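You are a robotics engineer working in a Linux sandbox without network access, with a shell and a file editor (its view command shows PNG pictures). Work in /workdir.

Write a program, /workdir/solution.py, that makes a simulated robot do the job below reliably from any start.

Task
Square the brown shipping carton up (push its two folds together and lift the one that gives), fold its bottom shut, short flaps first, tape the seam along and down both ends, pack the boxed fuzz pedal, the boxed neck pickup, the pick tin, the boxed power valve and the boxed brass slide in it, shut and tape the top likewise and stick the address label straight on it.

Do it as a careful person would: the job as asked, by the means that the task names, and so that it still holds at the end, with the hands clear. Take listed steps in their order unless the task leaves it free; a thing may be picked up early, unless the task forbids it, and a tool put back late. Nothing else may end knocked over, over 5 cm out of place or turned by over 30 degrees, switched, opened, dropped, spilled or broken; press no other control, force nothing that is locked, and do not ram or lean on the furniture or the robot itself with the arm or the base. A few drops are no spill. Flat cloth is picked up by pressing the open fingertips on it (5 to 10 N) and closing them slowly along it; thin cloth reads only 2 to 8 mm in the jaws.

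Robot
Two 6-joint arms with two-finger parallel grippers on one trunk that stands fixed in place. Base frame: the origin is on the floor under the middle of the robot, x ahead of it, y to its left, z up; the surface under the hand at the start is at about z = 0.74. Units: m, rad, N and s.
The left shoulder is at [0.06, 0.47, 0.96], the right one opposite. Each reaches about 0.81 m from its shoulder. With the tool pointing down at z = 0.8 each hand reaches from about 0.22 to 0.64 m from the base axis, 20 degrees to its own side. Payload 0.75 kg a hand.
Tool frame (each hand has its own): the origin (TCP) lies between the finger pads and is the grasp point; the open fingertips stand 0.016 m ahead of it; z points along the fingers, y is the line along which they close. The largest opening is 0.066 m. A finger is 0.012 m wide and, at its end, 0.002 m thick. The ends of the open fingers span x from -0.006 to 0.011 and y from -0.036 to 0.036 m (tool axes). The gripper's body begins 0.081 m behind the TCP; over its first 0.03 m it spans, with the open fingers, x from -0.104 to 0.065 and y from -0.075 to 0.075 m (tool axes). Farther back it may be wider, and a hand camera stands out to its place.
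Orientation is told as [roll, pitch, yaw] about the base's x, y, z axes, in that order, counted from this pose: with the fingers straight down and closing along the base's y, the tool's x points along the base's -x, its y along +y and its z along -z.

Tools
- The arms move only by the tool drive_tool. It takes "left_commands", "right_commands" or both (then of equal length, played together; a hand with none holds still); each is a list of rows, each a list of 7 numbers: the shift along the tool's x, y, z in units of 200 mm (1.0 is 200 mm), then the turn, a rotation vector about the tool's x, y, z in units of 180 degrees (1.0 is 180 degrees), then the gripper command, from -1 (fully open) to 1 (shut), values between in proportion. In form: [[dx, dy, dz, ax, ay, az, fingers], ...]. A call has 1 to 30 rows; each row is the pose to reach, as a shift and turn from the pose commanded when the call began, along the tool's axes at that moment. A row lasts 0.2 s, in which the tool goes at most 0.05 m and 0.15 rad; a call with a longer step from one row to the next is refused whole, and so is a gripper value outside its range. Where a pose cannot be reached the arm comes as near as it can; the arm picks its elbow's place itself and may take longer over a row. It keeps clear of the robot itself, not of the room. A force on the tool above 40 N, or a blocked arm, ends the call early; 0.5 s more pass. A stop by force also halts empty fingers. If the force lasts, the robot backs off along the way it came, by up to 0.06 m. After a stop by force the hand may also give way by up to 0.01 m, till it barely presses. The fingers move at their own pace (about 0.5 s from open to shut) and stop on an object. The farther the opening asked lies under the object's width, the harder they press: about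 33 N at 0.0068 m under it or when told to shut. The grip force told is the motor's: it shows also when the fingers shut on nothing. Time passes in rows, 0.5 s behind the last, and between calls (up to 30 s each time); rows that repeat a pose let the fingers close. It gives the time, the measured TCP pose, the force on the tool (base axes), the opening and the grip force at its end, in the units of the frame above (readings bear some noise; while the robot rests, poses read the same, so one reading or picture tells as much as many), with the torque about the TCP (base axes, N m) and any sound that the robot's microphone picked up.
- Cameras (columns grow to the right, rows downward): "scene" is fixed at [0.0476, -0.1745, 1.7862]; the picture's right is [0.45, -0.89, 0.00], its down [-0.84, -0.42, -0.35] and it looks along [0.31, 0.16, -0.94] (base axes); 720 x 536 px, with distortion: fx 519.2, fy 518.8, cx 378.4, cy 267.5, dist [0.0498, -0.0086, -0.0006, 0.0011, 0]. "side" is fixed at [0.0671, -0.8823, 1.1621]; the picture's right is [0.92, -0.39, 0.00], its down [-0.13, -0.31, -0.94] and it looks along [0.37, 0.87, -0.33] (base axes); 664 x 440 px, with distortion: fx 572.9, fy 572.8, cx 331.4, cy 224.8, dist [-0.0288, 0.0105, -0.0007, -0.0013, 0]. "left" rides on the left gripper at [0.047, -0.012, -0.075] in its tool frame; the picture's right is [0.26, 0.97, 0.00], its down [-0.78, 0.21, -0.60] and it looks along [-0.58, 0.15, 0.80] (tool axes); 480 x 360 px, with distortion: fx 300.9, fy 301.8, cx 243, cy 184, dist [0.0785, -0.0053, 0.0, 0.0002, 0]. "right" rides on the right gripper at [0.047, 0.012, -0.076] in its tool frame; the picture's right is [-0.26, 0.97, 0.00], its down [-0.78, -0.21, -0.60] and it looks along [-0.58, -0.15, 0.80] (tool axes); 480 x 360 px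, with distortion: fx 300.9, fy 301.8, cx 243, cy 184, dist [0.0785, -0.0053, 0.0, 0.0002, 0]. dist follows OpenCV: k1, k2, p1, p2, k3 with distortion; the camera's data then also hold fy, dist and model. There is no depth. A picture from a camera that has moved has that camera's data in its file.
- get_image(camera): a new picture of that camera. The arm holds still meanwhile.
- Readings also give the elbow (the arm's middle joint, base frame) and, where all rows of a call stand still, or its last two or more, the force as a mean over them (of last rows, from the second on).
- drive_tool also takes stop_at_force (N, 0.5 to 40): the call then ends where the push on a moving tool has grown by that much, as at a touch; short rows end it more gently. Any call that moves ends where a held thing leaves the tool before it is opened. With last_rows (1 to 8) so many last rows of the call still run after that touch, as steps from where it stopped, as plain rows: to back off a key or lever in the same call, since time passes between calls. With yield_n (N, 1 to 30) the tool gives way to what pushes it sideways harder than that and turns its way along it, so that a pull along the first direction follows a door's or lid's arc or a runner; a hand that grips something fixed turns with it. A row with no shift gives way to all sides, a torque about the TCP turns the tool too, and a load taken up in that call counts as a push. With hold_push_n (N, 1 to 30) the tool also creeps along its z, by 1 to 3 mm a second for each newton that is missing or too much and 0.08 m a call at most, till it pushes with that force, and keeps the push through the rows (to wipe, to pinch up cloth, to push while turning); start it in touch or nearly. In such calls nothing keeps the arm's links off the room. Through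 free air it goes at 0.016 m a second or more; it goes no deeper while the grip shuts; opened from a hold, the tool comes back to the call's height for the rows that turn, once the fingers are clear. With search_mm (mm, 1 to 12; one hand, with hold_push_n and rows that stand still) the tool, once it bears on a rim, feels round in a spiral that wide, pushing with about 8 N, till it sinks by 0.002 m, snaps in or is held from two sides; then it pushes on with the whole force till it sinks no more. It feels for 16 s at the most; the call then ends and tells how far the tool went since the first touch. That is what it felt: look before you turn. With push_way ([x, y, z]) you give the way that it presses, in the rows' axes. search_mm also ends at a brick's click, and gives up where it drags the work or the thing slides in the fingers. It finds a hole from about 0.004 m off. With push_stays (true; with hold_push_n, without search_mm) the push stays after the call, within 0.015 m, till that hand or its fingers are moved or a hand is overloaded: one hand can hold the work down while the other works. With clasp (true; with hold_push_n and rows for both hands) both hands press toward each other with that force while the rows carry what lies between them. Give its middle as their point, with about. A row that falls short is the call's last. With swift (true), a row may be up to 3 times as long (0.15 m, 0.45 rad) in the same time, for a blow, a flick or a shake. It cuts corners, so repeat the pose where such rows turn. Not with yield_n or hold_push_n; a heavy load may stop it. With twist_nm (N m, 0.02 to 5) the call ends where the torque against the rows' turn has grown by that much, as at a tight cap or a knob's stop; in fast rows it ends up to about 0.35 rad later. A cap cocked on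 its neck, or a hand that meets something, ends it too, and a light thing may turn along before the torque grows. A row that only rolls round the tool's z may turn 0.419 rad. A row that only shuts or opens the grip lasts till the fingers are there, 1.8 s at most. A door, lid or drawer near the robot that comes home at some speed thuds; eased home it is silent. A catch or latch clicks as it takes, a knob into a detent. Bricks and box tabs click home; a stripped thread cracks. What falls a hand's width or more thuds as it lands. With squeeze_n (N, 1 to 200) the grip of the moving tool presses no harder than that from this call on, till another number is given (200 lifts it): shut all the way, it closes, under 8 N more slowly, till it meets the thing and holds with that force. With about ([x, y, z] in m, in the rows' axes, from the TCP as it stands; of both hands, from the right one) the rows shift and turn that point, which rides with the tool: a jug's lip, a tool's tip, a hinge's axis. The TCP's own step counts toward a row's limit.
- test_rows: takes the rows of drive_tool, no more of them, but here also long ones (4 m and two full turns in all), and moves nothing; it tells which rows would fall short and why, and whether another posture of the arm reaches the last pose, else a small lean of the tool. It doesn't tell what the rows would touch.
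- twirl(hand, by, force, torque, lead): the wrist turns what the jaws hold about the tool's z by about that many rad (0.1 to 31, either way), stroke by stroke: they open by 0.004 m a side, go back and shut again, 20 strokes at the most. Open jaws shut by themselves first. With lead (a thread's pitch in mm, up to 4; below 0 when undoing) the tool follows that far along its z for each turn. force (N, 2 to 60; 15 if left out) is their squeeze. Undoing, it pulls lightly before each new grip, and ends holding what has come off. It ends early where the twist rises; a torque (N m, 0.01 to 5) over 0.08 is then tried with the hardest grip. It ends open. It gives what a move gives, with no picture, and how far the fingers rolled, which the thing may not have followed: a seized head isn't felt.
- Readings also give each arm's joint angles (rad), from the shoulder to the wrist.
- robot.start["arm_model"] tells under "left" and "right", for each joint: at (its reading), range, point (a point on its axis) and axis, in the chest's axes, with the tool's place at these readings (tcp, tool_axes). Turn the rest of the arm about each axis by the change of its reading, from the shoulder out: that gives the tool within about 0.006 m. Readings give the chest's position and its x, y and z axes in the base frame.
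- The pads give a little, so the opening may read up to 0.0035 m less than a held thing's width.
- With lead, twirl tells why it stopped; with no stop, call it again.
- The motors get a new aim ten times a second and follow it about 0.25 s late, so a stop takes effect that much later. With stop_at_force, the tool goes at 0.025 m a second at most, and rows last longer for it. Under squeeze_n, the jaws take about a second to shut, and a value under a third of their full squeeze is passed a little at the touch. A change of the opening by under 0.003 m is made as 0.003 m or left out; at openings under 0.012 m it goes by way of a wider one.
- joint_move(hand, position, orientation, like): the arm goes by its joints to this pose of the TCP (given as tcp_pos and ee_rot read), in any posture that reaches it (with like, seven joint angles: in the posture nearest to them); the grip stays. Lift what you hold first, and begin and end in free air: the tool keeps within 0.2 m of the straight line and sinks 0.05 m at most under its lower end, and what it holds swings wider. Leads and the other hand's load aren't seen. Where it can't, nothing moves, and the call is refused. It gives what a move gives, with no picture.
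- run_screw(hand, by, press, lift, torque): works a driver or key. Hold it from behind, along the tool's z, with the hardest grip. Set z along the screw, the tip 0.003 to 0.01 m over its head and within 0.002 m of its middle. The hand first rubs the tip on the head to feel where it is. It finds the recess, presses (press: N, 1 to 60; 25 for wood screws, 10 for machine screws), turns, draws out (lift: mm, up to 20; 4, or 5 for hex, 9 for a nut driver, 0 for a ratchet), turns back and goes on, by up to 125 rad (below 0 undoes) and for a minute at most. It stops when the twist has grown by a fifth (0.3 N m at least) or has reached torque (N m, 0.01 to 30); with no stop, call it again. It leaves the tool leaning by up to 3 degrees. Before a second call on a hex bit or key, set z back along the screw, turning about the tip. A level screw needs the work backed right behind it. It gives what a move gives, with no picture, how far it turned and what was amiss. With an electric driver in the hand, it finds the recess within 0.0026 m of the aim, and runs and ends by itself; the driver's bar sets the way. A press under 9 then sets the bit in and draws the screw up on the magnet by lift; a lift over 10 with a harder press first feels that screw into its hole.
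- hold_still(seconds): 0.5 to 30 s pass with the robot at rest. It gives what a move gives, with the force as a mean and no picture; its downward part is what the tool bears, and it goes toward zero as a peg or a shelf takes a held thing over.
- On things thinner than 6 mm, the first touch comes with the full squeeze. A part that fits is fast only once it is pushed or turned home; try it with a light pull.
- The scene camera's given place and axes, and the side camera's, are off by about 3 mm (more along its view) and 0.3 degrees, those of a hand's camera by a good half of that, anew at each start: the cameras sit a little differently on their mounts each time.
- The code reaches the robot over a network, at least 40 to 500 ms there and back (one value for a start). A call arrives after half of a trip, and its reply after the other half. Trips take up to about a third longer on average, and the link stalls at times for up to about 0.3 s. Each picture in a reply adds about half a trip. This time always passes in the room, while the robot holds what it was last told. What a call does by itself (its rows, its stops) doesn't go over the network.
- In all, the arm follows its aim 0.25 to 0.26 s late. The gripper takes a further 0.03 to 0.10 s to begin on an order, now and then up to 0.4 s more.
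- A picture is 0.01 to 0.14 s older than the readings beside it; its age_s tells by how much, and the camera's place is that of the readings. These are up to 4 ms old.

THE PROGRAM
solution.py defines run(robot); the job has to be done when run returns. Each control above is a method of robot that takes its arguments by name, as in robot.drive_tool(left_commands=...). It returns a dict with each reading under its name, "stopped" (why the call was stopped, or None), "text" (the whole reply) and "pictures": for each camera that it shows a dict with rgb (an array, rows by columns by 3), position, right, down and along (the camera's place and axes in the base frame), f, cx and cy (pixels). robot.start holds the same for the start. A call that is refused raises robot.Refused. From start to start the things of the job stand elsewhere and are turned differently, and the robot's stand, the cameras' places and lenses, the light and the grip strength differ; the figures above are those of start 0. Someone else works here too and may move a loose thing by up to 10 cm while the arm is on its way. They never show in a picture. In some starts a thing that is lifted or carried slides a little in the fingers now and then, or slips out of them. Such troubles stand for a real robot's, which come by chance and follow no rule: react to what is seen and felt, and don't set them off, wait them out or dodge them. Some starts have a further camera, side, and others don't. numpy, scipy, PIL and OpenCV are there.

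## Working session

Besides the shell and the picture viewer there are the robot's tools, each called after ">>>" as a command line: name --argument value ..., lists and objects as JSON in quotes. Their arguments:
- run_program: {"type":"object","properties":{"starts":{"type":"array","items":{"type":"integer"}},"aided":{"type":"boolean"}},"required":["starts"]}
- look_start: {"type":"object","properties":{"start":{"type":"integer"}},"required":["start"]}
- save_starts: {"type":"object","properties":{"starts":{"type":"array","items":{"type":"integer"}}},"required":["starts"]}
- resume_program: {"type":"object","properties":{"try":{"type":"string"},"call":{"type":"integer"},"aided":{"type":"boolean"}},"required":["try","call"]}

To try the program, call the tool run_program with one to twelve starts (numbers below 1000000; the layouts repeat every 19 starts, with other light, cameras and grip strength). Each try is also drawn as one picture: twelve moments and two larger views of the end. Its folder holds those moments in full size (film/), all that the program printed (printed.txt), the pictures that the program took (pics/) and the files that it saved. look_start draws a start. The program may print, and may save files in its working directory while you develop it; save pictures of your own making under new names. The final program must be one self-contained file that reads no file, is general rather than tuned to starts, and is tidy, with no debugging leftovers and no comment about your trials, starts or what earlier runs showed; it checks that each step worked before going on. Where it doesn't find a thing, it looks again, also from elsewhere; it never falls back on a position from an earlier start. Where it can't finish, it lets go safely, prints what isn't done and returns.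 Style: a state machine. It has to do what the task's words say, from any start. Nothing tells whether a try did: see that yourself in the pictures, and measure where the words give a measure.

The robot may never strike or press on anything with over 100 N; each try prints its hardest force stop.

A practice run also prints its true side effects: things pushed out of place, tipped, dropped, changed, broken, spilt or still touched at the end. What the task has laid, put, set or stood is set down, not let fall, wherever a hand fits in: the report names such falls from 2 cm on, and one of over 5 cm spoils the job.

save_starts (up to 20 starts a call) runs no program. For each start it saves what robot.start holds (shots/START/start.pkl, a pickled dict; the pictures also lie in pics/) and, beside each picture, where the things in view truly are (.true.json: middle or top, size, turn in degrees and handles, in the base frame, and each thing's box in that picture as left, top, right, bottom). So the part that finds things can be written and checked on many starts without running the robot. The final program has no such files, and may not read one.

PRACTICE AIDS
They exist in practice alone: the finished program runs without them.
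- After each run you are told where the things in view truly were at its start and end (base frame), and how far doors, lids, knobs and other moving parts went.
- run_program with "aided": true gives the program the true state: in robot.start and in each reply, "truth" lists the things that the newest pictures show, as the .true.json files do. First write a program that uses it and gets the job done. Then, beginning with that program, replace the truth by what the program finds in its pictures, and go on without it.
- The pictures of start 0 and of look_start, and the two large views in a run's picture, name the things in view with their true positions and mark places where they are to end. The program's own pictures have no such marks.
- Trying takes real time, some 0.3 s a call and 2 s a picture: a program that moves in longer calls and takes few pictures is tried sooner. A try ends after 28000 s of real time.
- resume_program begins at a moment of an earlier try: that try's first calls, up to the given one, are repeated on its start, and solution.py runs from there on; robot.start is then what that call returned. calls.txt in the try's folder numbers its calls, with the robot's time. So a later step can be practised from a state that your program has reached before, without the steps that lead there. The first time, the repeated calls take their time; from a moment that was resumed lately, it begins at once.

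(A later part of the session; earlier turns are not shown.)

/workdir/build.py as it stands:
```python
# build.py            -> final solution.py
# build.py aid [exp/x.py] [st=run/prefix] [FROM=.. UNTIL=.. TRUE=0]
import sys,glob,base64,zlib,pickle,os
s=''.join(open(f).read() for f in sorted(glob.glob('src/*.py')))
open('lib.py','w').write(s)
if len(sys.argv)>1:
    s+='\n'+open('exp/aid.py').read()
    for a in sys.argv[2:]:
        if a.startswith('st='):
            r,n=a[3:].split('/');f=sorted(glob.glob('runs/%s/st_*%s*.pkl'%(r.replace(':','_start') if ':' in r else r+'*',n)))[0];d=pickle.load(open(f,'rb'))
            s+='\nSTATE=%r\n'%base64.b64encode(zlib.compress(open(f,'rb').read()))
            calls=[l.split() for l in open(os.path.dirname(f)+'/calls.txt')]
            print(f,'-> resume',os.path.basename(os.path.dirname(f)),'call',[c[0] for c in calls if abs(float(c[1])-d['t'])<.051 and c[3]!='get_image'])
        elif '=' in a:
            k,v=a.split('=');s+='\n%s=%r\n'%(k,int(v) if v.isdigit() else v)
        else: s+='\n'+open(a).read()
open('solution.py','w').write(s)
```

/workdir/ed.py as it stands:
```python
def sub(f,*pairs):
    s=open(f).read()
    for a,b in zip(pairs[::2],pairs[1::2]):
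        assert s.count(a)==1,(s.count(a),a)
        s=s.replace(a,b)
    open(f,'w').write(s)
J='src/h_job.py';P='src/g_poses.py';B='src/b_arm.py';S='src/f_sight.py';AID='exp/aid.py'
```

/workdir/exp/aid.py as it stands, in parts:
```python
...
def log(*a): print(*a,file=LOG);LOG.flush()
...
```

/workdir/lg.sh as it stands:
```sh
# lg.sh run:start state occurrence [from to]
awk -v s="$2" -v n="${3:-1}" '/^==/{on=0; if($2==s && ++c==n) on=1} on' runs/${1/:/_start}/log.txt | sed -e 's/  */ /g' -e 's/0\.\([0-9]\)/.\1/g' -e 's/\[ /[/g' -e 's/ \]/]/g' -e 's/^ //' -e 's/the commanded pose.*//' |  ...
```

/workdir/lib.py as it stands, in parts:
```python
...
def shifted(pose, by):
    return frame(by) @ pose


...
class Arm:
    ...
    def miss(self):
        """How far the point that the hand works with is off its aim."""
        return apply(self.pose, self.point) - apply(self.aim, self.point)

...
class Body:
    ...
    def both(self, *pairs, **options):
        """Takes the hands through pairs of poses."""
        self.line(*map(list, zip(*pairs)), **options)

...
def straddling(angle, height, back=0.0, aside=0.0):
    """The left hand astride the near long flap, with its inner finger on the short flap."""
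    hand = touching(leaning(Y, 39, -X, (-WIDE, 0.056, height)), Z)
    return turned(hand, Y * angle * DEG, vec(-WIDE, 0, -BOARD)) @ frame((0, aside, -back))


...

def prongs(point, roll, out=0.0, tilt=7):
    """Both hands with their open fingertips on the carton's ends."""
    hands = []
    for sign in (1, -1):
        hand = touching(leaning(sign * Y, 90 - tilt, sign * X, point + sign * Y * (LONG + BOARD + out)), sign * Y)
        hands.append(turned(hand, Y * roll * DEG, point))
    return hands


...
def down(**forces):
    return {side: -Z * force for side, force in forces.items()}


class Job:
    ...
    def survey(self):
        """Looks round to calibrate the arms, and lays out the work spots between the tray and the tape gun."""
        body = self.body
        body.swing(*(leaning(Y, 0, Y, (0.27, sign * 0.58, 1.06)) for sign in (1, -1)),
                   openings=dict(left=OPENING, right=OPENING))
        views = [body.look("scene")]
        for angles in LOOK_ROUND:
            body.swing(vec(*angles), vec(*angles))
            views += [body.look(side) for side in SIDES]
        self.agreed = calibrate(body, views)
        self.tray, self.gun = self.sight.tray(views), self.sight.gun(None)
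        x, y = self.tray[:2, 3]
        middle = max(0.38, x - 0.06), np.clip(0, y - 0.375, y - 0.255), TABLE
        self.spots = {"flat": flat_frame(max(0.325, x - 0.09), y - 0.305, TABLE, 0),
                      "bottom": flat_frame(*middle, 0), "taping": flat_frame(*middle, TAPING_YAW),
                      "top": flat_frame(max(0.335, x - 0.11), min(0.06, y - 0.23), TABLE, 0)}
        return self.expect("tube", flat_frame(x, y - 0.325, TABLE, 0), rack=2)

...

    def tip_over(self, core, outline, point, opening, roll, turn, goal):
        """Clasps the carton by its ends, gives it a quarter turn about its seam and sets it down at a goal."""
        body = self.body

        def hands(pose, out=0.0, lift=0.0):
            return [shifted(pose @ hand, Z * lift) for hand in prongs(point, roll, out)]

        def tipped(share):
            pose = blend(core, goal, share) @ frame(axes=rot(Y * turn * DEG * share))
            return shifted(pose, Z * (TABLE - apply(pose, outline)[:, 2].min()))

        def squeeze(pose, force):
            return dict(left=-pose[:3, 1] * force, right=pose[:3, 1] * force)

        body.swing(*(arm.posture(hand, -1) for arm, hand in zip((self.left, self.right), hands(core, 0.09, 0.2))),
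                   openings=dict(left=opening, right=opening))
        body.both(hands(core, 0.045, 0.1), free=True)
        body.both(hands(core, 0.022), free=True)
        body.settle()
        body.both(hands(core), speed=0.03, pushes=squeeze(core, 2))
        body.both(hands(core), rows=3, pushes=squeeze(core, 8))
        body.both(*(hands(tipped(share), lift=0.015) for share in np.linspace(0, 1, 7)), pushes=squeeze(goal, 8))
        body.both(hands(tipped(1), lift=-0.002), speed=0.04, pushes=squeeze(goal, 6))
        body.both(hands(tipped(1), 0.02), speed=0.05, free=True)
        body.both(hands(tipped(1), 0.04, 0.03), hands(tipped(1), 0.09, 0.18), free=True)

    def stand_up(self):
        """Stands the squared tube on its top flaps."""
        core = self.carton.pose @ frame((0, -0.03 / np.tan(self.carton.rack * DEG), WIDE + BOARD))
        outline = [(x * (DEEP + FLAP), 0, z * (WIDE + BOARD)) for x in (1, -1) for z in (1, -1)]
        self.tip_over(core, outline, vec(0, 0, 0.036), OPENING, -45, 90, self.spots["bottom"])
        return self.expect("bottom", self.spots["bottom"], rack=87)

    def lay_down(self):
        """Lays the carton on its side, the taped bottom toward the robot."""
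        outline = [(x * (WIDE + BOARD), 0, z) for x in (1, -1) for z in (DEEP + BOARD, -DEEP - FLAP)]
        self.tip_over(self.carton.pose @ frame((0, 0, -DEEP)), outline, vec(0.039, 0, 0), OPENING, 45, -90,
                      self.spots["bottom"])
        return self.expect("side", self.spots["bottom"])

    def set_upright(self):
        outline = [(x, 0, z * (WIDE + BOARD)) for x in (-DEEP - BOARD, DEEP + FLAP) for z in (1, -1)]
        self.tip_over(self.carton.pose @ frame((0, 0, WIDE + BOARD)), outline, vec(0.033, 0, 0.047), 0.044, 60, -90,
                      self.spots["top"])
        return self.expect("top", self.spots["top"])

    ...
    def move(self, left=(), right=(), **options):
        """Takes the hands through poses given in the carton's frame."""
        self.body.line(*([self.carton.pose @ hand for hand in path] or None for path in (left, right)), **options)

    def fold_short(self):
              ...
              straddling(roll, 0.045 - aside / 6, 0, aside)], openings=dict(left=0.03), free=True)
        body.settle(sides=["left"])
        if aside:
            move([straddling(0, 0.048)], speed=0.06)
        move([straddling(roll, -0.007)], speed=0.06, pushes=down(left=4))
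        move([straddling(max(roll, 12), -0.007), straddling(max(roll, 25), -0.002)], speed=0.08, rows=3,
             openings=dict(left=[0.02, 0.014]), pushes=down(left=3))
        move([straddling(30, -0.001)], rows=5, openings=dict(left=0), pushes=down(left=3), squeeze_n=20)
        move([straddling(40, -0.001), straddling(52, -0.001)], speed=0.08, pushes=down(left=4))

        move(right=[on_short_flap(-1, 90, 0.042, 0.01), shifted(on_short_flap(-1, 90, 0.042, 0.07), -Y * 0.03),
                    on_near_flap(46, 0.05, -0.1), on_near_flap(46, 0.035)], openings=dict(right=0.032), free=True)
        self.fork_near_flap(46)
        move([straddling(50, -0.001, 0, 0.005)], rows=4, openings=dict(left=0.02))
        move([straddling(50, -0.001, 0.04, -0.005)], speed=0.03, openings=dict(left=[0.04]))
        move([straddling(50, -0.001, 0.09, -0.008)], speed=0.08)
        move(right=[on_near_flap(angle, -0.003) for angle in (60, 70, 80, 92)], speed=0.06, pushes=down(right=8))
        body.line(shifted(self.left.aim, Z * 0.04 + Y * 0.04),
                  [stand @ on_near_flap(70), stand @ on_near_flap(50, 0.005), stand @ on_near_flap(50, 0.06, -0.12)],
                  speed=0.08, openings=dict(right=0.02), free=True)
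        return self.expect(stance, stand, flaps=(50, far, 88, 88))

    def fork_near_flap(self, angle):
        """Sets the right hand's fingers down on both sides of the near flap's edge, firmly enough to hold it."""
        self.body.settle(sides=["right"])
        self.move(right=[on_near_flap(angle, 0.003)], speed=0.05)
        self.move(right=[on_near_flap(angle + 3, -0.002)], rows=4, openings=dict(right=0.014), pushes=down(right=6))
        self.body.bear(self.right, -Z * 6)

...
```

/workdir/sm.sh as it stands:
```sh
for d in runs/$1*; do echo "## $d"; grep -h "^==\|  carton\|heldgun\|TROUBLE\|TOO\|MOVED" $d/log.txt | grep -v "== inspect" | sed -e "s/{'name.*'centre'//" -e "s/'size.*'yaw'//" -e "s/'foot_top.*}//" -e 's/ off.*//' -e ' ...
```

```bash
cd /workdir && python3 - <<'E'
from ed import *
sub(P,'out=0.0, tilt=7','tilt, out')
sub(J,'''point, opening, roll, turn, goal):''','''point, opening, roll, tilt, turn, goal):''',
'''        body = self.body

        def hands(pose, out=0.0, lift=0.0):
            return [shifted(pose @ hand, Z * lift) for hand in prongs(point, roll, out)]
''','''        body, drift = self.body, np.zeros((2, 3))

        def hands(pose, out=0.0, lift=0.0):
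            return [shifted(pose @ hand, Z * lift - off) for hand, off in zip(prongs(point, roll, tilt, out), drift)]
''','''        body.both(hands(core), rows=3, pushes=squeeze(core, 8))
''','''        body.both(hands(core), rows=3, pushes=squeeze(core, 7))
        drift[:, 0] = self.left.miss[0], self.right.miss[0]
        body.both(hands(core), rows=3, pushes=squeeze(core, 8))
''','OPENING, -45, 90,','OPENING, -45, 10, 90,','OPENING, 45, -90,','OPENING, 45, 15, -90,','0.044, 60, -90,','0.044, 60, 16, -90,')
E
python3 build.py aid st=078:2/1027_stand_up VERB=tip_over UNTIL="fold_short true_up square"; python3 dry.py 2
```

```text
runs/078_start2/st_01027_stand_up.pkl -> resume 078_start2 call ['81']
start 2 [0.38  0.222] dry ok: 32 s, 14 calls
```

>>> resume_program --try "078_start2" --call 81 --aided true

```text
start 2: the program ran to its end; ended at 139 s after 37 calls; force stops 0; side effects: none; picture: runs/087_start2/film.png
truly, at the start (base frame, m): brown shipping carton middle [0.337, -0.022, 0.742], turned -77.0 degrees; boxed fuzz pedal middle [0.465, 0.257, 0.768], turned -88.0 degrees; brown shipping carton inside top [0.294, -0.033, 0.813], turned -77.0 degrees; boxed neck pickup middle [0.382, 0.262, 0.759], turned -93.0 degrees; pick tin middle [0.3, 0.272, 0.754], turned -85.0 degrees; boxed power valve middle [0.445, 0.159, 0.762], turned 1.0 degrees; boxed brass slide middle [0.315, 0.17, 0.759], turned -4.0 degrees; address label middle [0.312, -0.5, 0.815], turned -90.0 degrees; order tray middle [0.38, 0.222, 0.746], turned -90.0 degrees; brown shipping carton left top flap middle [0.41, 0.026, 0.748], turned to 0.0 degrees (shut 90.0, open 0.0); brown shipping carton left wall middle [0.33, 0.007, 0.748], turned to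 2.0 degrees (shut 90.0, open 0.0); brown shipping carton front top flap middle [0.421, -0.002, 0.742], turned to 0.0 degrees (shut 90.0, open 0.0); patch plug middle [0.498, 0.366, 0.75], turned -90.0 degrees; brown shipping carton left bottom flap middle [0.25, -0.012, 0.748], turned to 0.0 degrees (shut 90.0, open 0.0); brown shipping carton front bottom flap middle [0.253, -0.042, 0.742], turned to 0.0 degrees (shut 90.0, open 0.0); patch plug middle [0.498, 0.406, 0.75], turned -90.0 degrees
truly, at the end (base frame, m): brown shipping carton middle [0.296, -0.034, 0.861], turned -91.0 degrees; boxed fuzz pedal middle [0.465, 0.257, 0.768], turned -88.0 degrees; brown shipping carton inside top [0.367, -0.035, 0.906], turned -91.0 degrees; boxed neck pickup middle [0.382, 0.262, 0.759], turned -93.0 degrees; pick tin middle [0.3, 0.272, 0.754], turned -85.0 degrees; boxed power valve middle [0.445, 0.159, 0.762], turned 1.0 degrees; boxed brass slide middle [0.315, 0.17, 0.759], turned -4.0 degrees; address label middle [0.312, -0.5, 0.815], turned -90.0 degrees; brown shipping carton right bottom flap middle [0.366, -0.138, 0.944], turned to 0.0 degrees (shut 90.0, open 0.0); brown shipping carton left bottom flap middle [0.369, 0.066, 0.944], turned to 0.0 degrees (shut 90.0, open 0.0); brown shipping carton right wall middle [0.367, -0.138, 0.861], turned to 89.1 degrees (shut 90.0, open 0.0); brown shipping carton left wall middle [0.369, 0.066, 0.861], turned to 89.1 degrees (shut 90.0, open 0.0); brown shipping carton front bottom flap middle [0.296, -0.034, 0.948], turned to 0.1 degrees (shut 90.0, open 0.0); brown shipping carton back bottom flap middle [0.439, -0.037, 0.948], turned to 0.0 degrees (shut 90.0, open 0.0); red tape gun middle [0.403, -0.344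, 0.769], turned -1.0 degrees; brown shipping carton right top flap middle [0.366, -0.138, 0.779], turned to 0.0 degrees (shut 90.0, open 0.0)
truly, parts that move: brown shipping carton left top flap turns from 90 (shut) to 0 (open) degrees: 0 at the start, 0 to 0 on the way, 0 at the end; brown shipping carton left wall turns from 90 (shut) to 0 (open) degrees: 2 at the start, 2 to 90.1 on the way, 89.1 at the end; brown shipping carton front top flap turns from 90 (shut) to 0 (open) degrees: 0 at the start, 0 to 0 on the way, 0 at the end; brown shipping carton left bottom flap turns from 90 (shut) to 0 (open) degrees: 0 at the start, 0 to 0 on the way, 0 at the end; brown shipping carton front bottom flap turns from 90 (shut) to 0 (open) degrees: 0 at the start, 0 to 0.1 on the way, 0.1 at the end; brown shipping carton right bottom flap turns from 90 (shut) to 0 (open) degrees: 0 at the start, 0 to 0 on the way, 0 at the end; brown shipping carton right wall turns from 90 (shut) to 0 (open) degrees: 77.8 at the start, 77.8 to 90.1 on the way, 89.1 at the end; brown shipping carton back wall turns from 90 (shut) to 0 (open) degrees: 102.2 at the start, 89.9 to 102.2 on the way, 90.9 at the end
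```

```bash
cd /workdir && sed -e 's/  */ /g' runs/087_start2/log.txt | cut -c1-170 | tail -20; bash lg.sh 078:1 fold_short 2 | cut -c1-170
```

```text
 10 115.5 tip_over:883 | l[ 0.329 -0.005 0.848] e[-1 0 -2] F[ 3 -2 -4] g0.0659 
 11 116.3 tip_over:883 | l[ 0.328 -0.006 0.85 ] e[-1 0 0] F[-1 0 -3] g0.0659 | r[ 0.334 -0.26 0.849] e[ 0 -1 -1] F[-1 1 -3] g0.0659 
 12 117.7 tip_over:884 | l[ 0.329 -0.026 0.852] e[-1 1 2] F[-4 8 5] g0.0658 | r[ 0.339 -0.241 0.85 ] e[ 6 -4 0] F[ 0 -5 -4] g0.0659 
 #14 backW=101 leftW=79 rightW=79 | [0.335, -0.116, 0.742] -88.0 0
 15 119.1 tip_over:885 | l[ 0.329 -0.028 0.853] e[-1 0 3] F[-4 12 5] g0.0655 | r[ 0.34 -0.24 0.85] e[ 7 -2 0] F[ 1 -8 -2] g0.0659 
 #17 backW=98 leftW=82 rightW=82 | [0.335, -0.121, 0.742] -88.0 0
 18 120.6 tip_over:887 | l[ 0.327 -0.03 0.853] e[-3 -2 3] F[-3 11 5] g0.0655 | r[ 0.329 -0.238 0.852] e[2 0 2] F[ 4 -7 -2] g0.0659 
 #20 backW=90 leftW=90 rightW=90 | [0.329, -0.137, 0.742] -91.0 0
 21 124.0 tip_over:888 | l[0.411 0.068 0.878] e[-6 -4 2] F[-4 10 2] g0.0658 | r[ 0.408 -0.139 0.872] e[-1 -1 -4] F[-3 -9 1] g0.0659 
 #23 backW=93 leftW=87 rightW=87 | [0.294, -0.033, 0.875] -90.0 90
 24 125.5 tip_over:889 | l[0.415 0.071 0.862] e[-2 -1 3] F[-5 8 4] g0.0659 | r[ 0.41 -0.137 0.861] e[0 1 2] F[-4 -7 6] g0.0657 
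 #26 backW=90 leftW=90 rightW=90 | [0.296, -0.035, 0.862] -91.0 90
 27 127.0 tip_over:890 | l[0.415 0.09 0.862] e[-2 -2 1] F[ 5 -2 -3] g0.0659 | r[ 0.408 -0.159 0.858] e[-2 -1 -3] F[ 3 2 -3] g0.0659 
 #29 backW=91 leftW=89 rightW=89 | [0.296, -0.034, 0.861] -91.0 90
 30 129.3 tip_over:891 | l[0.415 0.162 1.04 ] e[-2 0 -1] F[-1 -1 -3] g0.0659 | r[ 0.407 -0.23 1.04 ] e[-2 -2 -1] F[ 0 0 -2] g0.0659 
 #32 backW=91 leftW=89 rightW=89 | [0.296, -0.034, 0.861] -91.0 90
== inspect 129.3
 33 136.2 watch:740 | l[0.448 0.245 1.071] e[-2 -1 1] F[ 0 0 -3] g0.0659 | r[ 0.479 -0.34 1.07 ] e[-3 2 0] F[ 0 0 -2] g0.0659 
 34 138.2 watch:740 | l[0.356 0.222 1.089] e[-1 2 -1] F[ 0 0 -2] g0.0659 | r[ 0.33 -0.281 1.089] e[-3 -1 -2] F[ 0 0 -2] g0.0659 
 carton bottom [ 0.368 -0.036] -1 89 [0. 0. 0. 0.] off [-0.012 -0.003] 90
== 567.7
360 fold_short:939 | l[.368 .224 .945] e[0 -1 0] F[1 0 1] g.0000 | r[.335 -.146 .944] e[-1 0 -1] F[1 0 2] g.0000 
361 fold_short:940 | l[.362 .175 .895] e[-2 0 0] F[-3 2 1] g.0000 | r[.339 -.096 .894] e[-1 0 -1] F[-3 -4 0] g.0000 
362 fold_short:941 | l[.364 .175 .895] e[1 0 0] F[0 0 2] g.0000 | r[.341 -.095 .895] e[0 0 0] F[-3 -3 0] g.0000 
363 fold_short:942 | l[.364 .101 .835] e[6 1 3] F[3 -2 6] g.0000 | r[.354 -.022 .833] e[7 -1 1] F[1 2 6] g.0000 
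364 fold_short:944 | l[.358 .114 .886] e[0 1 -1] F[0 0 -3] g.0000 | r[.351 -.022 .839] e[4 -2 -1] F[1 0 -1] g.0000 
365 fold_short:948 | l[.246 .106 .888] e[0 1 0] F[-3 2 0] g.0301 
366 fold_short:952 | l[.273 .101 .895] e[-4 -1 -1] F[-6 3 1] g.0302 
367 fold_short:953 | l[.275 .102 .84] e[-2 0 0] F[-2 -2 4] g.0302 
368 fold_short:954 | l[.274 .101 .843] e[-5 -1 -2] F[-5 2 4] g.0138 
369 fold_short:956 | l[.275 .101 .844] e[-4 -1 -2] F[-5 1 2] g.0043 
370 fold_short:957 | l[.284 .1 .855] e[3 -1 10] F[-9 9 18] g.0035 
371 fold_short:959 | r[.315 -.008 .922] e[0 0 -2] F[-3 -5 0] g.0320 
372 fork_near_flap:973 | r[.316 -.008 .925] e[1 -1 1] F[-1 0 -2] g.0320 
373 fork_near_flap:973 | r[.316 -.006 .925] e[1 1 1] F[3 5 0] g.0320 
374 fork_near_flap:973 | r[.314 -.007 .923] e[-1 0 -1] F[3 6 -1] g.0320 
375 fork_near_flap:974 | r[.315 -.007 .893] e[0 0 1] F[1 1 2] g.0320 
376 fork_near_flap:975 | r[.321 -.008 .889] e[4 -1 4] F[0 -1 13] g.0154 
377 fork_near_flap:976 | r[.321 -.009 .89] e[3 -1 1] F[0 2 2] g.0150 
378 fold_short:962 | l[.284 .099 .854] e[6 -3 6] F[-2 2 4] g.0195 stopped in row 2 (right hand): the held thing left the tool; 
379 fold_short:962 | l[.284 .099 .853] e[6 -4 4] F[6 -4 1] g.0198 
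380 fold_short:963 | l[.304 .118 .864] e[-6 -7 3] F[-5 1 6] g.0397 
381 fold_short:964 | l[.342 .151 .884] e[-2 -2 0] F[-5 2 1] g.0403 
382 fold_short:965 | r[.324 -.004 .844] e[-10 6 0] F[-5 -2 13] g.0131 
383 fold_short:966 | l[.344 .193 .92] e[0 0 -3] F[5 -1 -2] g.0402 | r[.312 -.076 .949] e[0 2 3] F[3 4 0] g.0200 
```

```bash
cd /workdir; bash lg.sh 078:1 fold_short 1 | cut -c1-170 | sed -n 7,30p; bash sm.sh 078 | sed -n 2p | cut -c400-; python3 build.py aid st=078:1/5677_fold_short VERB="fold_short fork_near_flap" UNTIL="fold_short fold_long true_up"
```

```text
96 fold_short:942 | l[.391 .066 .892] e[3 -1 1] F[1 -2 5] g.0000 | r[.392 -.065 .893] e[4 0 1] F[2 2 5] g.0000 
97 fold_short:944 | l[.389 .076 .953] e[1 2 -2] F[0 -1 -4] g.0000 | r[.39 -.062 .897] e[2 -1 -1] F[-1 -1 1] g.0000 
98 fold_short:948 | l[.306 .057 .96] e[-2 1 -1] F[-3 3 0] g.0301 
99 fold_short:950 | l[.309 .057 .961] e[1 0 0] F[-2 3 0] g.0301 
100 fold_short:950 | l[.309 .056 .962] e[1 -1 1] F[2 -2 1] g.0301 
101 fold_short:950 | l[.309 .057 .96] e[1 1 0] F[3 -4 -1] g.0301 
102 fold_short:953 | l[.307 .058 .906] e[-1 1 -3] F[1 -1 4] g.0301 
103 fold_short:954 | l[.31 .058 .909] e[1 2 -4] F[-3 2 0] g.0131 
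104 fold_short:956 | l[.311 .058 .911] e[1 1 -3] F[-4 4 2] g.0074 
105 fold_short:957 | l[.316 .057 .917] e[4 0 4] F[-3 3 10] g.0038 
106 fold_short:959 | r[.355 -.05 .99] e[0 -1 -2] F[-3 -5 -2] g.0320 
107 fork_near_flap:973 | r[.355 -.05 .991] e[1 -1 -1] F[-4 -4 -2] g.0320 
108 fork_near_flap:973 | r[.356 -.049 .992] e[1 0 0] F[2 1 -2] g.0320 
109 fork_near_flap:973 | r[.355 -.049 .993] e[1 0 1] F[5 5 0] g.0320 
110 fork_near_flap:974 | r[.355 -.049 .962] e[1 1 1] F[0 0 2] g.0320 
111 fork_near_flap:975 | r[.357 -.049 .952] e[0 0 -1] F[-2 -2 8] g.0144 
112 fold_short:962 | l[.313 .055 .922] e[4 -2 5] F[6 -3 2] g.0194 
113 fold_short:963 | l[.334 .078 .932] e[-4 -4 2] F[-6 1 3] g.0398 
114 fold_short:964 | l[.371 .113 .951] e[0 0 -1] F[-5 3 2] g.0403 
115 fold_short:965 | r[.38 -.05 .918] e[6 -1 6] F[1 -1 18] g.0142 
116 fold_short:966 | l[.37 .153 .99] e[0 0 -2] F[6 -3 0] g.0403 | r[.359 -.119 1.015] e[1 0 1] F[4 3 1] g.0202 
[ .382 -.004] 65 89 [90 90 90 90.]|turn_back: bottom [ .383 -.001] 3 89 [90 90 90 90.]|lay_down: side [.42 .009] -10 89 |set_upright: top [.332 .042] -1 91 [ 1 1 0 -0.]|spread: top [.333 .04 ] -2 91 [-34 -37 0 -0.]|pack: top [.331 .038] -2 91 [-34 -37 0 -0.]|pack: top [.33 .04] -3 91 [-34 -37 0 -0.]|pack: top [.34 .04] -4 91 [-34 -37 0 -0.]|pack: top [.34 .04] -4 91 [-34 -37 0 -0.]|pack: top [.344 .04 ] -5 91 [-34 -37 0 -0.]|fold_short: top [.406 .073] -8 91 [ 4 -37 53 62.]|true_up: top [.333 .034] -4 91 [ 4 -29 53 62.]|fold_short:TROUBLE stopped in row 4 (right hand): the force on the tool passed its limit at 40 N (the readings are from after the stop); the commanded pose is now the measured one [('fold_short', 965), ('move', 929)]
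runs/078_start1/st_05677_fold_short.pkl -> resume 078_start1 call ['356']
```

>>> resume_program --try "078_start1" --call 356 --aided true

```text
start 1: the program ran to its end; ended at 631 s after 69 calls; force stops 0; side effects: none; picture: runs/088_start1/film.png
truly, at the start (base frame, m): brown shipping carton middle [0.375, 0.021, 0.742], turned -65.0 degrees; boxed fuzz pedal middle [0.515, 0.307, 0.768], turned -88.0 degrees; brown shipping carton inside top [0.335, 0.002, 0.813], turned -65.0 degrees; boxed neck pickup middle [0.432, 0.312, 0.759], turned -93.0 degrees; pick tin middle [0.35, 0.322, 0.754], turned -85.0 degrees; boxed power valve middle [0.495, 0.209, 0.762], turned 1.0 degrees; boxed brass slide middle [0.365, 0.22, 0.759], turned -4.0 degrees; address label middle [0.362, -0.45, 0.815], turned -90.0 degrees; brown shipping carton left bottom flap middle [0.288, 0.013, 0.748], turned to 0.0 degrees (shut 90.0, open 0.0); brown shipping carton front bottom flap middle [0.297, -0.016, 0.742], turned to 0.0 degrees (shut 90.0, open 0.0); order tray middle [0.43, 0.272, 0.746], turned -90.0 degrees; brown shipping carton left wall middle [0.363, 0.048, 0.748], turned to 2.0 degrees (shut 90.0, open 0.0); brown shipping carton back bottom flap middle [0.357, -0.142, 0.751], turned to 0.0 degrees (shut 90.0, open 0.0); brown shipping carton back wall middle [0.435, -0.106, 0.751], turned to 178.0 degrees (shut 90.0, open 0.0); brown shipping carton left top flap middle [0.437, 0.083, 0.748], turned to 0.0 degrees (shut 90.0, open 0.0); brown shipping carton front top flap middle [0.454, 0.058, 0.742], turned to 0.0 degrees (shut 90.0, open 0.0)
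truly, at the end (base frame, m): brown shipping carton middle [0.445, 0.032, 0.792], turned -97.0 degrees; boxed fuzz pedal middle [0.399, 0.058, 0.77], turned -94.0 degrees; boxed neck pickup middle [0.343, 0.086, 0.762], turned -100.0 degrees; pick tin middle [0.398, 0.059, 0.804], turned -98.0 degrees; boxed power valve middle [0.343, 0.086, 0.795], turned -101.0 degrees; boxed brass slide middle [0.334, -0.01, 0.762], turned 82.0 degrees; address label middle [0.362, -0.45, 0.815], turned -90.0 degrees; brown shipping carton left top flap middle [0.382, 0.107, 0.847], turned to 76.6 degrees (shut 90.0, open 0.0); brown shipping carton right top flap middle [0.365, -0.026, 0.844], turned to 82.9 degrees (shut 90.0, open 0.0); brown shipping carton back top flap middle [0.312, 0.046, 0.877], turned to 16.8 degrees (shut 90.0, open 0.0); brown shipping carton left wall middle [0.386, 0.141, 0.792], turned to 88.9 degrees (shut 90.0, open 0.0); brown shipping carton right wall middle [0.361, -0.061, 0.792], turned to 88.9 degrees (shut 90.0, open 0.0); order tray middle [0.43, 0.272, 0.746], turned -90.0 degrees; brown shipping carton front top flap middle [0.466, 0.03, 0.872], turned to -36.7 degrees (shut 90.0, open 0.0); red tape gun middle [0.45, -0.309, 0.769], turned 4.0 degrees; brown shipping carton back wall middle [0.302, 0.048, 0.792], turned to 91.1 degrees (shut 90.0, open 0.0)
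truly, parts that move: brown shipping carton left bottom flap turns from 90 (shut) to 0 (open) degrees: 0 at the start, 0 to 121.1 on the way, 89.7 at the end; brown shipping carton front bottom flap turns from 90 (shut) to 0 (open) degrees: 0 at the start, 0 to 90.4 on the way, 90.1 at the end; brown shipping carton left wall turns from 90 (shut) to 0 (open) degrees: 2 at the start, 2 to 135 on the way, 88.9 at the end; brown shipping carton back bottom flap turns from 90 (shut) to 0 (open) degrees: 0 at the start, 0 to 90.4 on the way, 90 at the end; brown shipping carton back wall turns from 90 (shut) to 0 (open) degrees: 178 at the start, 45 to 178 on the way, 91.1 at the end; brown shipping carton left top flap turns from 90 (shut) to 0 (open) degrees: 0 at the start, 0 to 103 on the way, 76.6 at the end; brown shipping carton front top flap turns from 90 (shut) to 0 (open) degrees: 0 at the start, -76.9 to 4.3 on the way, -36.7 at the end; brown shipping carton back top flap turns from 90 (shut) to 0 (open) degrees: 0 at the start, -71 to 49.8 on the way, 16.8 at the end
```

```bash
cd /workdir && sed -e 's/  */ /g' -e 's/0\./\./g' runs/088_start1/log.txt | cut -c1-150 | tail -42; ls runs/088_start1/pics | tr '\n' ' ' | cut -c1-900
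```

```text
 #10 backW=91 frontT=-37 leftB=90 leftT=103 leftW=89 rightB=90 rightT=108 rightW=89 | [.416, .035, .792] -95.0 90
 11 579.5 fold_short:958 | l[.36 .114 .886] e[ 1 1 -1] F[-1 -1 -2] g.0000 | r[ .349 -.022 .839] e[ 2 -1 -2] F[0 1 1] g.0000 
 #13 backT=-34 backW=91 frontT=-37 leftT=53 leftW=89 rightB=90 rightT=98 rightW=89 | [.416, .035, .792] -95.0 90
 14 584.0 fold_short:962 | l[.246 .107 .887] e[1 2 0] F[-2 4 2] g.0301 
 #16 backT=-34 backW=91 frontB=90 frontT=-37 leftT=53 rightB=90 rightT=96 rightW=89 | [.416, .035, .792] -95.0 90
 17 585.3 fold_short:964 | l[.246 .105 .888] e[0 0 0] F[-2 2 1] g.0301 
 18 586.6 fold_short:966 | l[.272 .102 .896] e[-5 0 0] F[-5 3 0] g.0302 
 #20 backB=90 backT=-14 backW=91 frontB=90 frontT=-37 leftT=53 rightB=90 rightT=96 rightW=89 | [.416, .035, .792] -95.0 90
 21 588.8 fold_short:967 | l[.274 .101 .842] e[-3 -1 1] F[ 0 -2 5] g.0302 
 #23 backT=-17 backW=91 frontT=-37 leftT=94 leftW=89 rightB=90 rightT=95 rightW=89 | [.416, .035, .792] -95.0 90
 24 591.6 fold_short:968 | l[.273 .101 .844] e[-6 -1 -1] F[-5 3 3] g.0133 
 #26 backT=15 backW=91 frontT=-37 leftT=92 leftW=89 rightB=90 rightT=95 rightW=89 | [.416, .035, .792] -95.0 90
 27 594.2 fold_short:970 | l[.276 .101 .844] e[-4 -1 -2] F[-4 2 1] g.0042 
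 #29 backT=28 backW=91 frontT=-37 leftT=90 leftW=89 rightB=90 rightT=94 rightW=89 | [.416, .036, .792] -95.0 90
 30 596.9 fold_short:971 | l[.283 .101 .854] e[ 2 -1 9] F[-8 9 17] g.0035 
 #32 backT=42 backW=91 frontT=-37 leftB=90 leftT=88 leftW=89 rightB=90 rightT=98 rightW=89 | [.419, .035, .792] -95.0 87
 33 601.4 fold_short:973 | r[ .314 -.008 .924] e[-1 0 0] F[-3 -5 0] g.0320 
 #35 backB=90 backT=43 backW=91 frontT=-37 leftB=90 leftT=88 leftW=89 rightT=87 | [.42, .035, .792] -95.0 87
 36 602.7 fork_near_flap:987 | r[ .316 -.007 .924] e[ 1 1 -1] F[-3 -4 0] g.0320 
 37 603.6 fork_near_flap:987 | r[ .316 -.008 .924] e[1 0 0] F[ 4 5 -1] g.0320 
 38 604.4 fork_near_flap:987 | r[ .315 -.008 .924] e[ 1 -1 0] F[ 4 5 -1] g.0320 
 39 605.9 fork_near_flap:988 | r[ .314 -.007 .892] e[0 1 0] F[0 1 2] g.0320 
 #41 backB=90 backT=43 backW=91 frontT=-37 leftB=90 leftT=88 leftW=89 rightT=87 | [.42, .035, .792] -95.0 87
 42 607.8 fork_near_flap:989 | r[ .32 -.008 .889] e[2 0 4] F[-1 -3 13] g.0157 
 #44 backB=90 backT=46 backW=91 frontT=-37 leftB=90 leftT=88 leftW=89 rightT=87 | [.419, .034, .792] -95.0 87
 45 609.3 fork_near_flap:990 | r[ .319 -.008 .889] e[2 0 0] F[1 1 3] g.0157 
 #47 backB=90 backT=46 backW=91 frontT=-37 leftB=90 leftT=88 leftW=89 rightT=87 | [.419, .034, .792] -95.0 87
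 48 611.1 fold_short:976 | l[.284 .099 .854] e[ 6 -3 5] F[-2 2 2] g.0197 stopped in row 2 (right hand): the held thing left the tool; the commanded po
 #50 backB=90 backT=41 backW=91 frontT=-37 leftB=90 leftT=89 leftW=89 rightT=87 rightW=89 | [.425, .033, .792] -95.0 90
 51 612.8 fold_short:976 | l[.282 .1 .852] e[ 4 -2 4] F[ 6 -4 2] g.0195 
 #53 backB=90 backT=40 backW=91 leftB=90 leftT=89 leftW=89 rightT=87 rightW=89 | [.425, .033, .792] -95.0 90
 54 615.3 fold_short:977 | l[.299 .118 .862] e[-11 -7 1] F[-8 2 4] g.0394 
 #56 backT=32 backW=91 frontT=-37 leftB=90 leftT=88 leftW=89 rightT=86 rightW=89 | [.437, .025, .792] -10.0 90
 57 617.2 fold_short:978 | l[.345 .154 .882] e[ 0 1 -2] F[-2 2 1] g.0402 
 #59 backT=32 backW=91 frontT=-37 leftB=90 leftT=83 leftW=89 rightT=86 rightW=89 | [.437, .025, .792] -10.0 90
 60 619.8 fold_short:979 | r[.335 .001 .877] e[ 1 10 33] F[ -7 -13 36] g.0197 
 #62 backT=50 backW=91 frontT=-37 leftT=86 leftW=89 rightB=90 rightT=88 rightW=89 | [.441, .033, .792] -99.0 90
 63 623.2 fold_short:980 | l[.344 .193 .921] e[-1 0 -3] F[ 5 -2 -2] g.0402 | r[ .311 -.077 .948] e[-1 1 1] F[4 4 0] g.0200 
 #65 backT=17 frontT=-37 leftB=90 leftT=77 leftW=89 rightT=83 rightW=89 | [.445, .032, .792] -97.0 90
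== inspect 623.2
 66 63.0 watch:740 | l[.321 .298 1.075] e[-1 1 0] F[ 3 -1 2] g.0659 | r[ .295 -.212 1.078] e[-2 -2 0] F[ 1 0 -1] g.0658 
 carton top [.373 .039] -7 91 [ 17. -37. 77. 83.] off [.029 .002] 90
406_scene.json 406_scene.png 407_side.json 407_side.png 412_scene.json 412_scene.png 413_side.json 413_side.png 415_scene.json 415_scene.png 416_side.json 416_side.png 418_scene.json 418_scene.png 419_side.json 419_side.png 422_scene.json 422_scene.png 423_side.json 423_side.png 425_scene.json 425_scene.png 426_side.json 426_side.png 428_scene.json 428_scene.png 429_side.json 429_side.png 431_scene.json 431_scene.png 432_side.json 432_side.png 434_scene.json 434_scene.png 435_side.json 435_side.png 437_scene.json 437_scene.png 438_side.json 438_side.png 443_scene.json 443_scene.png 444_side.json 444_side.png 446_scene.json 446_scene.png 447_side.json 447_side.png 449_scene.json 449_scene.png 450_side.json 450_side.png 452_scene.json 452_scene.png 453_side.json 453_side.png 455_scene.json 455_scene.png 456_side.json 456_side.png 458_scene.json 458_scene.png 459_side.json 459_side.png 461_
```

```bash
cd /workdir && python3 - <<'E'
from ed import *
sub(J,'''        move([straddling(50, -0.001, 0, 0.005)], rows=4, openings=dict(left=0.02))
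        move([straddling(50, -0.001, 0.04, -0.005)], speed=0.03, openings=dict(left=[0.04]))
        move([straddling(50, -0.001, 0.09, -0.008)], speed=0.08)
''','''        move([straddling(47, -0.001, 0, 0.004)], rows=4, openings=dict(left=0.016))
        move([straddling(45, -0.001, 0.015, 0.003), straddling(45, -0.001, 0.045)], speed=0.03,
             openings=dict(left=[0.022, 0.032]))
        move([straddling(45, -0.001, 0.09)], speed=0.08)
''','''        move([straddling(40, -0.001), straddling(52, -0.001)], speed=0.08, pushes=down(left=4))
''','''        move([straddling(40, -0.001), straddling(51, -0.001, 0.003)], speed=0.08, pushes=down(left=2))
''','self.fork_near_flap(46)','self.fork_near_flap(45)')
E
python3 build.py aid st=078:1/5677_fold_short VERB="fold_short" UNTIL="fold_short tape true_up"; python3 dry.py 1
```

```text
runs/078_start1/st_05677_fold_short.pkl -> resume 078_start1 call ['356']
start 1 [0.43  0.272] dry ok: 93 s, 41 calls
    fold_shortT l-rail-carton -1@976
976 move([straddling(47, -0.001, 0, 0.004)], rows=4, openings=dict(left=0.016))
```

>>> resume_program --try "078_start1" --call 356 --aided true

```text
start 1: the program ran to its end; ended at 629 s after 62 calls; force stops 0; side effects: none; picture: runs/089_start1/film.png
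truly, at the start (base frame, m): brown shipping carton middle [0.375, 0.021, 0.742], turned -65.0 degrees; boxed fuzz pedal middle [0.515, 0.307, 0.768], turned -88.0 degrees; brown shipping carton inside top [0.335, 0.002, 0.813], turned -65.0 degrees; boxed neck pickup middle [0.432, 0.312, 0.759], turned -93.0 degrees; pick tin middle [0.35, 0.322, 0.754], turned -85.0 degrees; boxed power valve middle [0.495, 0.209, 0.762], turned 1.0 degrees; boxed brass slide middle [0.365, 0.22, 0.759], turned -4.0 degrees; address label middle [0.362, -0.45, 0.815], turned -90.0 degrees; brown shipping carton left bottom flap middle [0.288, 0.013, 0.748], turned to 0.0 degrees (shut 90.0, open 0.0); brown shipping carton front bottom flap middle [0.297, -0.016, 0.742], turned to 0.0 degrees (shut 90.0, open 0.0); order tray middle [0.43, 0.272, 0.746], turned -90.0 degrees; brown shipping carton left wall middle [0.363, 0.048, 0.748], turned to 2.0 degrees (shut 90.0, open 0.0); brown shipping carton back bottom flap middle [0.357, -0.142, 0.751], turned to 0.0 degrees (shut 90.0, open 0.0); brown shipping carton back wall middle [0.435, -0.106, 0.751], turned to 178.0 degrees (shut 90.0, open 0.0); brown shipping carton left top flap middle [0.437, 0.083, 0.748], turned to 0.0 degrees (shut 90.0, open 0.0); brown shipping carton front top flap middle [0.454, 0.058, 0.742], turned to 0.0 degrees (shut 90.0, open 0.0)
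truly, at the end (base frame, m): brown shipping carton middle [0.427, 0.03, 0.792], turned -98.0 degrees; boxed fuzz pedal middle [0.382, 0.057, 0.77], turned -95.0 degrees; boxed neck pickup middle [0.325, 0.085, 0.762], turned -101.0 degrees; pick tin middle [0.381, 0.057, 0.805], turned -98.0 degrees; boxed power valve middle [0.325, 0.085, 0.795], turned -102.0 degrees; boxed brass slide middle [0.317, -0.011, 0.762], turned 82.0 degrees; address label middle [0.362, -0.45, 0.815], turned -90.0 degrees; brown shipping carton right top flap middle [0.346, -0.027, 0.841], turned to 87.1 degrees (shut 90.0, open 0.0); brown shipping carton left top flap middle [0.365, 0.105, 0.842], turned to 85.1 degrees (shut 90.0, open 0.0); brown shipping carton right wall middle [0.342, -0.062, 0.792], turned to 88.9 degrees (shut 90.0, open 0.0); brown shipping carton left wall middle [0.37, 0.14, 0.792], turned to 88.9 degrees (shut 90.0, open 0.0); brown shipping carton back top flap middle [0.309, 0.044, 0.869], turned to 44.2 degrees (shut 90.0, open 0.0); order tray middle [0.43, 0.272, 0.746], turned -90.0 degrees; brown shipping carton front top flap middle [0.448, 0.027, 0.872], turned to -36.7 degrees (shut 90.0, open 0.0); red tape gun middle [0.45, -0.309, 0.769], turned 4.0 degrees; brown shipping carton back wall middle [0.285, 0.048, 0.792], turned to 91.1 degrees (shut 90.0, open 0.0)
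truly, parts that move: brown shipping carton left bottom flap turns from 90 (shut) to 0 (open) degrees: 0 at the start, 0 to 89.8 on the way, 89.7 at the end; brown shipping carton front bottom flap turns from 90 (shut) to 0 (open) degrees: 0 at the start, 0 to 90.2 on the way, 90.1 at the end; brown shipping carton left wall turns from 90 (shut) to 0 (open) degrees: 2 at the start, 2 to 89 on the way, 88.9 at the end; brown shipping carton back bottom flap turns from 90 (shut) to 0 (open) degrees: 0 at the start, 0 to 90.1 on the way, 90 at the end; brown shipping carton back wall turns from 90 (shut) to 0 (open) degrees: 178 at the start, 91 to 178 on the way, 91.1 at the end; brown shipping carton left top flap turns from 90 (shut) to 0 (open) degrees: 0 at the start, 0 to 104.1 on the way, 85.1 at the end; brown shipping carton front top flap turns from 90 (shut) to 0 (open) degrees: 0 at the start, -36.8 to 0 on the way, -36.7 at the end; brown shipping carton right top flap turns from 90 (shut) to 0 (open) degrees: -0 at the start, -0 to 104.4 on the way, 87.1 at the end
```

```bash
cd /workdir && cat > vl.sh <<'E'
sed -e 's/  */ /g' -e 's/\([^0-9]\)0\./\1./g' -e 's/ \(back\|front\|left\|right\)B=\(89\|90\)//g' -e 's/ \(back\|right\)W=[0-9]*//g' -e 's/\[ /[/g' -e 's/^ *[0-9]* [0-9.]* //' runs/${1/:/_start}/log.txt | cut -c1-140 | sed -n "${2:-1},${3:-999}p"
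E
bash vl.sh 089:1 19
```

```text
 #24 backT=-17 frontT=-37 leftT=96 leftW=89 rightT=93 | [.416, .035, .792] -95.0 90
fold_short:968 | l[.273 .101 .844] e[-6 -1 -1] F[-6 1 3] g.0134 
 #27 backT=14 frontT=-37 leftT=93 leftW=89 rightT=92 | [.416, .035, .792] -95.0 90
fold_short:970 | l[.275 .101 .844] e[-5 -1 -2] F[-4 0 2] g.0045 
 #30 backT=28 frontT=-37 leftT=91 leftW=89 rightT=91 | [.416, .036, .792] -95.0 90
fold_short:971 | l[.282 .1 .853] e[-1 -3 7] F[-9 6 13] g.0037 
 #33 backT=42 frontT=-37 leftT=88 leftW=89 rightT=95 | [.419, .035, .792] -95.0 87
fold_short:973 | r[.314 -.009 .923] e[0 -1 -1] F[-3 -4 0] g.0320 
 #36 backT=42 leftT=88 leftW=89 rightT=87 | [.419, .035, .792] -95.0 87
fork_near_flap:988 | r[.315 -.008 .924] e[1 -1 -1] F[-4 -5 -1] g.0320 
fork_near_flap:989 | r[.314 -.007 .894] e[0 1 1] F[1 1 3] g.0320 
fork_near_flap:990 | r[.32 -.008 .888] e[4 0 3] F[0 -1 11] g.0147 
fork_near_flap:991 | r[.32 -.008 .889] e[3 0 1] F[2 2 1] g.0147 
fold_short:976 | l[.281 .1 .851] e[3 -2 3] F[-2 1 2] g.0157 stopped in row 3 (right hand): the held thing left the tool; the commanded pose 
 #43 backT=40 frontT=-37 leftT=89 leftW=89 rightT=87 | [.424, .035, .792] -94.0 90
fold_short:976 | l[.281 .1 .85 ] e[3 -2 1] F[5 -3 1] g.0157 
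 #46 backT=40 frontT=-37 leftT=90 leftW=89 rightT=87 | [.424, .035, .792] -94.0 90
fold_short:977 | l[.308 .129 .868] e[0 1 -2] F[0 0 -2] g.0330 
 #49 backT=35 frontT=-37 leftT=84 leftW=89 rightT=86 | [.43, .033, .792] -97.0 90
fold_short:979 | l[.335 .155 .892] e[0 1 -3] F[0 0 -3] g.0330 
 #52 backT=35 frontT=-37 leftT=84 leftW=89 rightT=86 | [.43, .033, .792] -97.0 90
fold_short:980 | r[.34 -.009 .849] e[7 0 5] F[1 -3 17] g.0146 
 #55 backT=90 frontT=-37 leftT=90 leftW=89 rightT=90 | [.428, .03, .792] -98.0 90
fold_short:981 | l[.334 .194 .932] e[-1 0 -3] F[5 -1 -2] g.0330 | r[.312 -.076 .948] e[0 2 1] F[3 5 0] g.0195 
 #58 backT=44 frontT=-37 leftT=85 leftW=89 rightT=87 | [.427, .03, .792] -98.0 90
== inspect 621.5
watch:740 | l[.322 .298 1.075] e[-1 1 0] F[2 -2 2] g.0659 | r[.295 -.212 1.078] e[-1 -2 0] F[1 0 -2] g.0659 
 carton top [.356 .039] -8 91 [44. -37. 85. 87.] off [.011 -. ] 90
```

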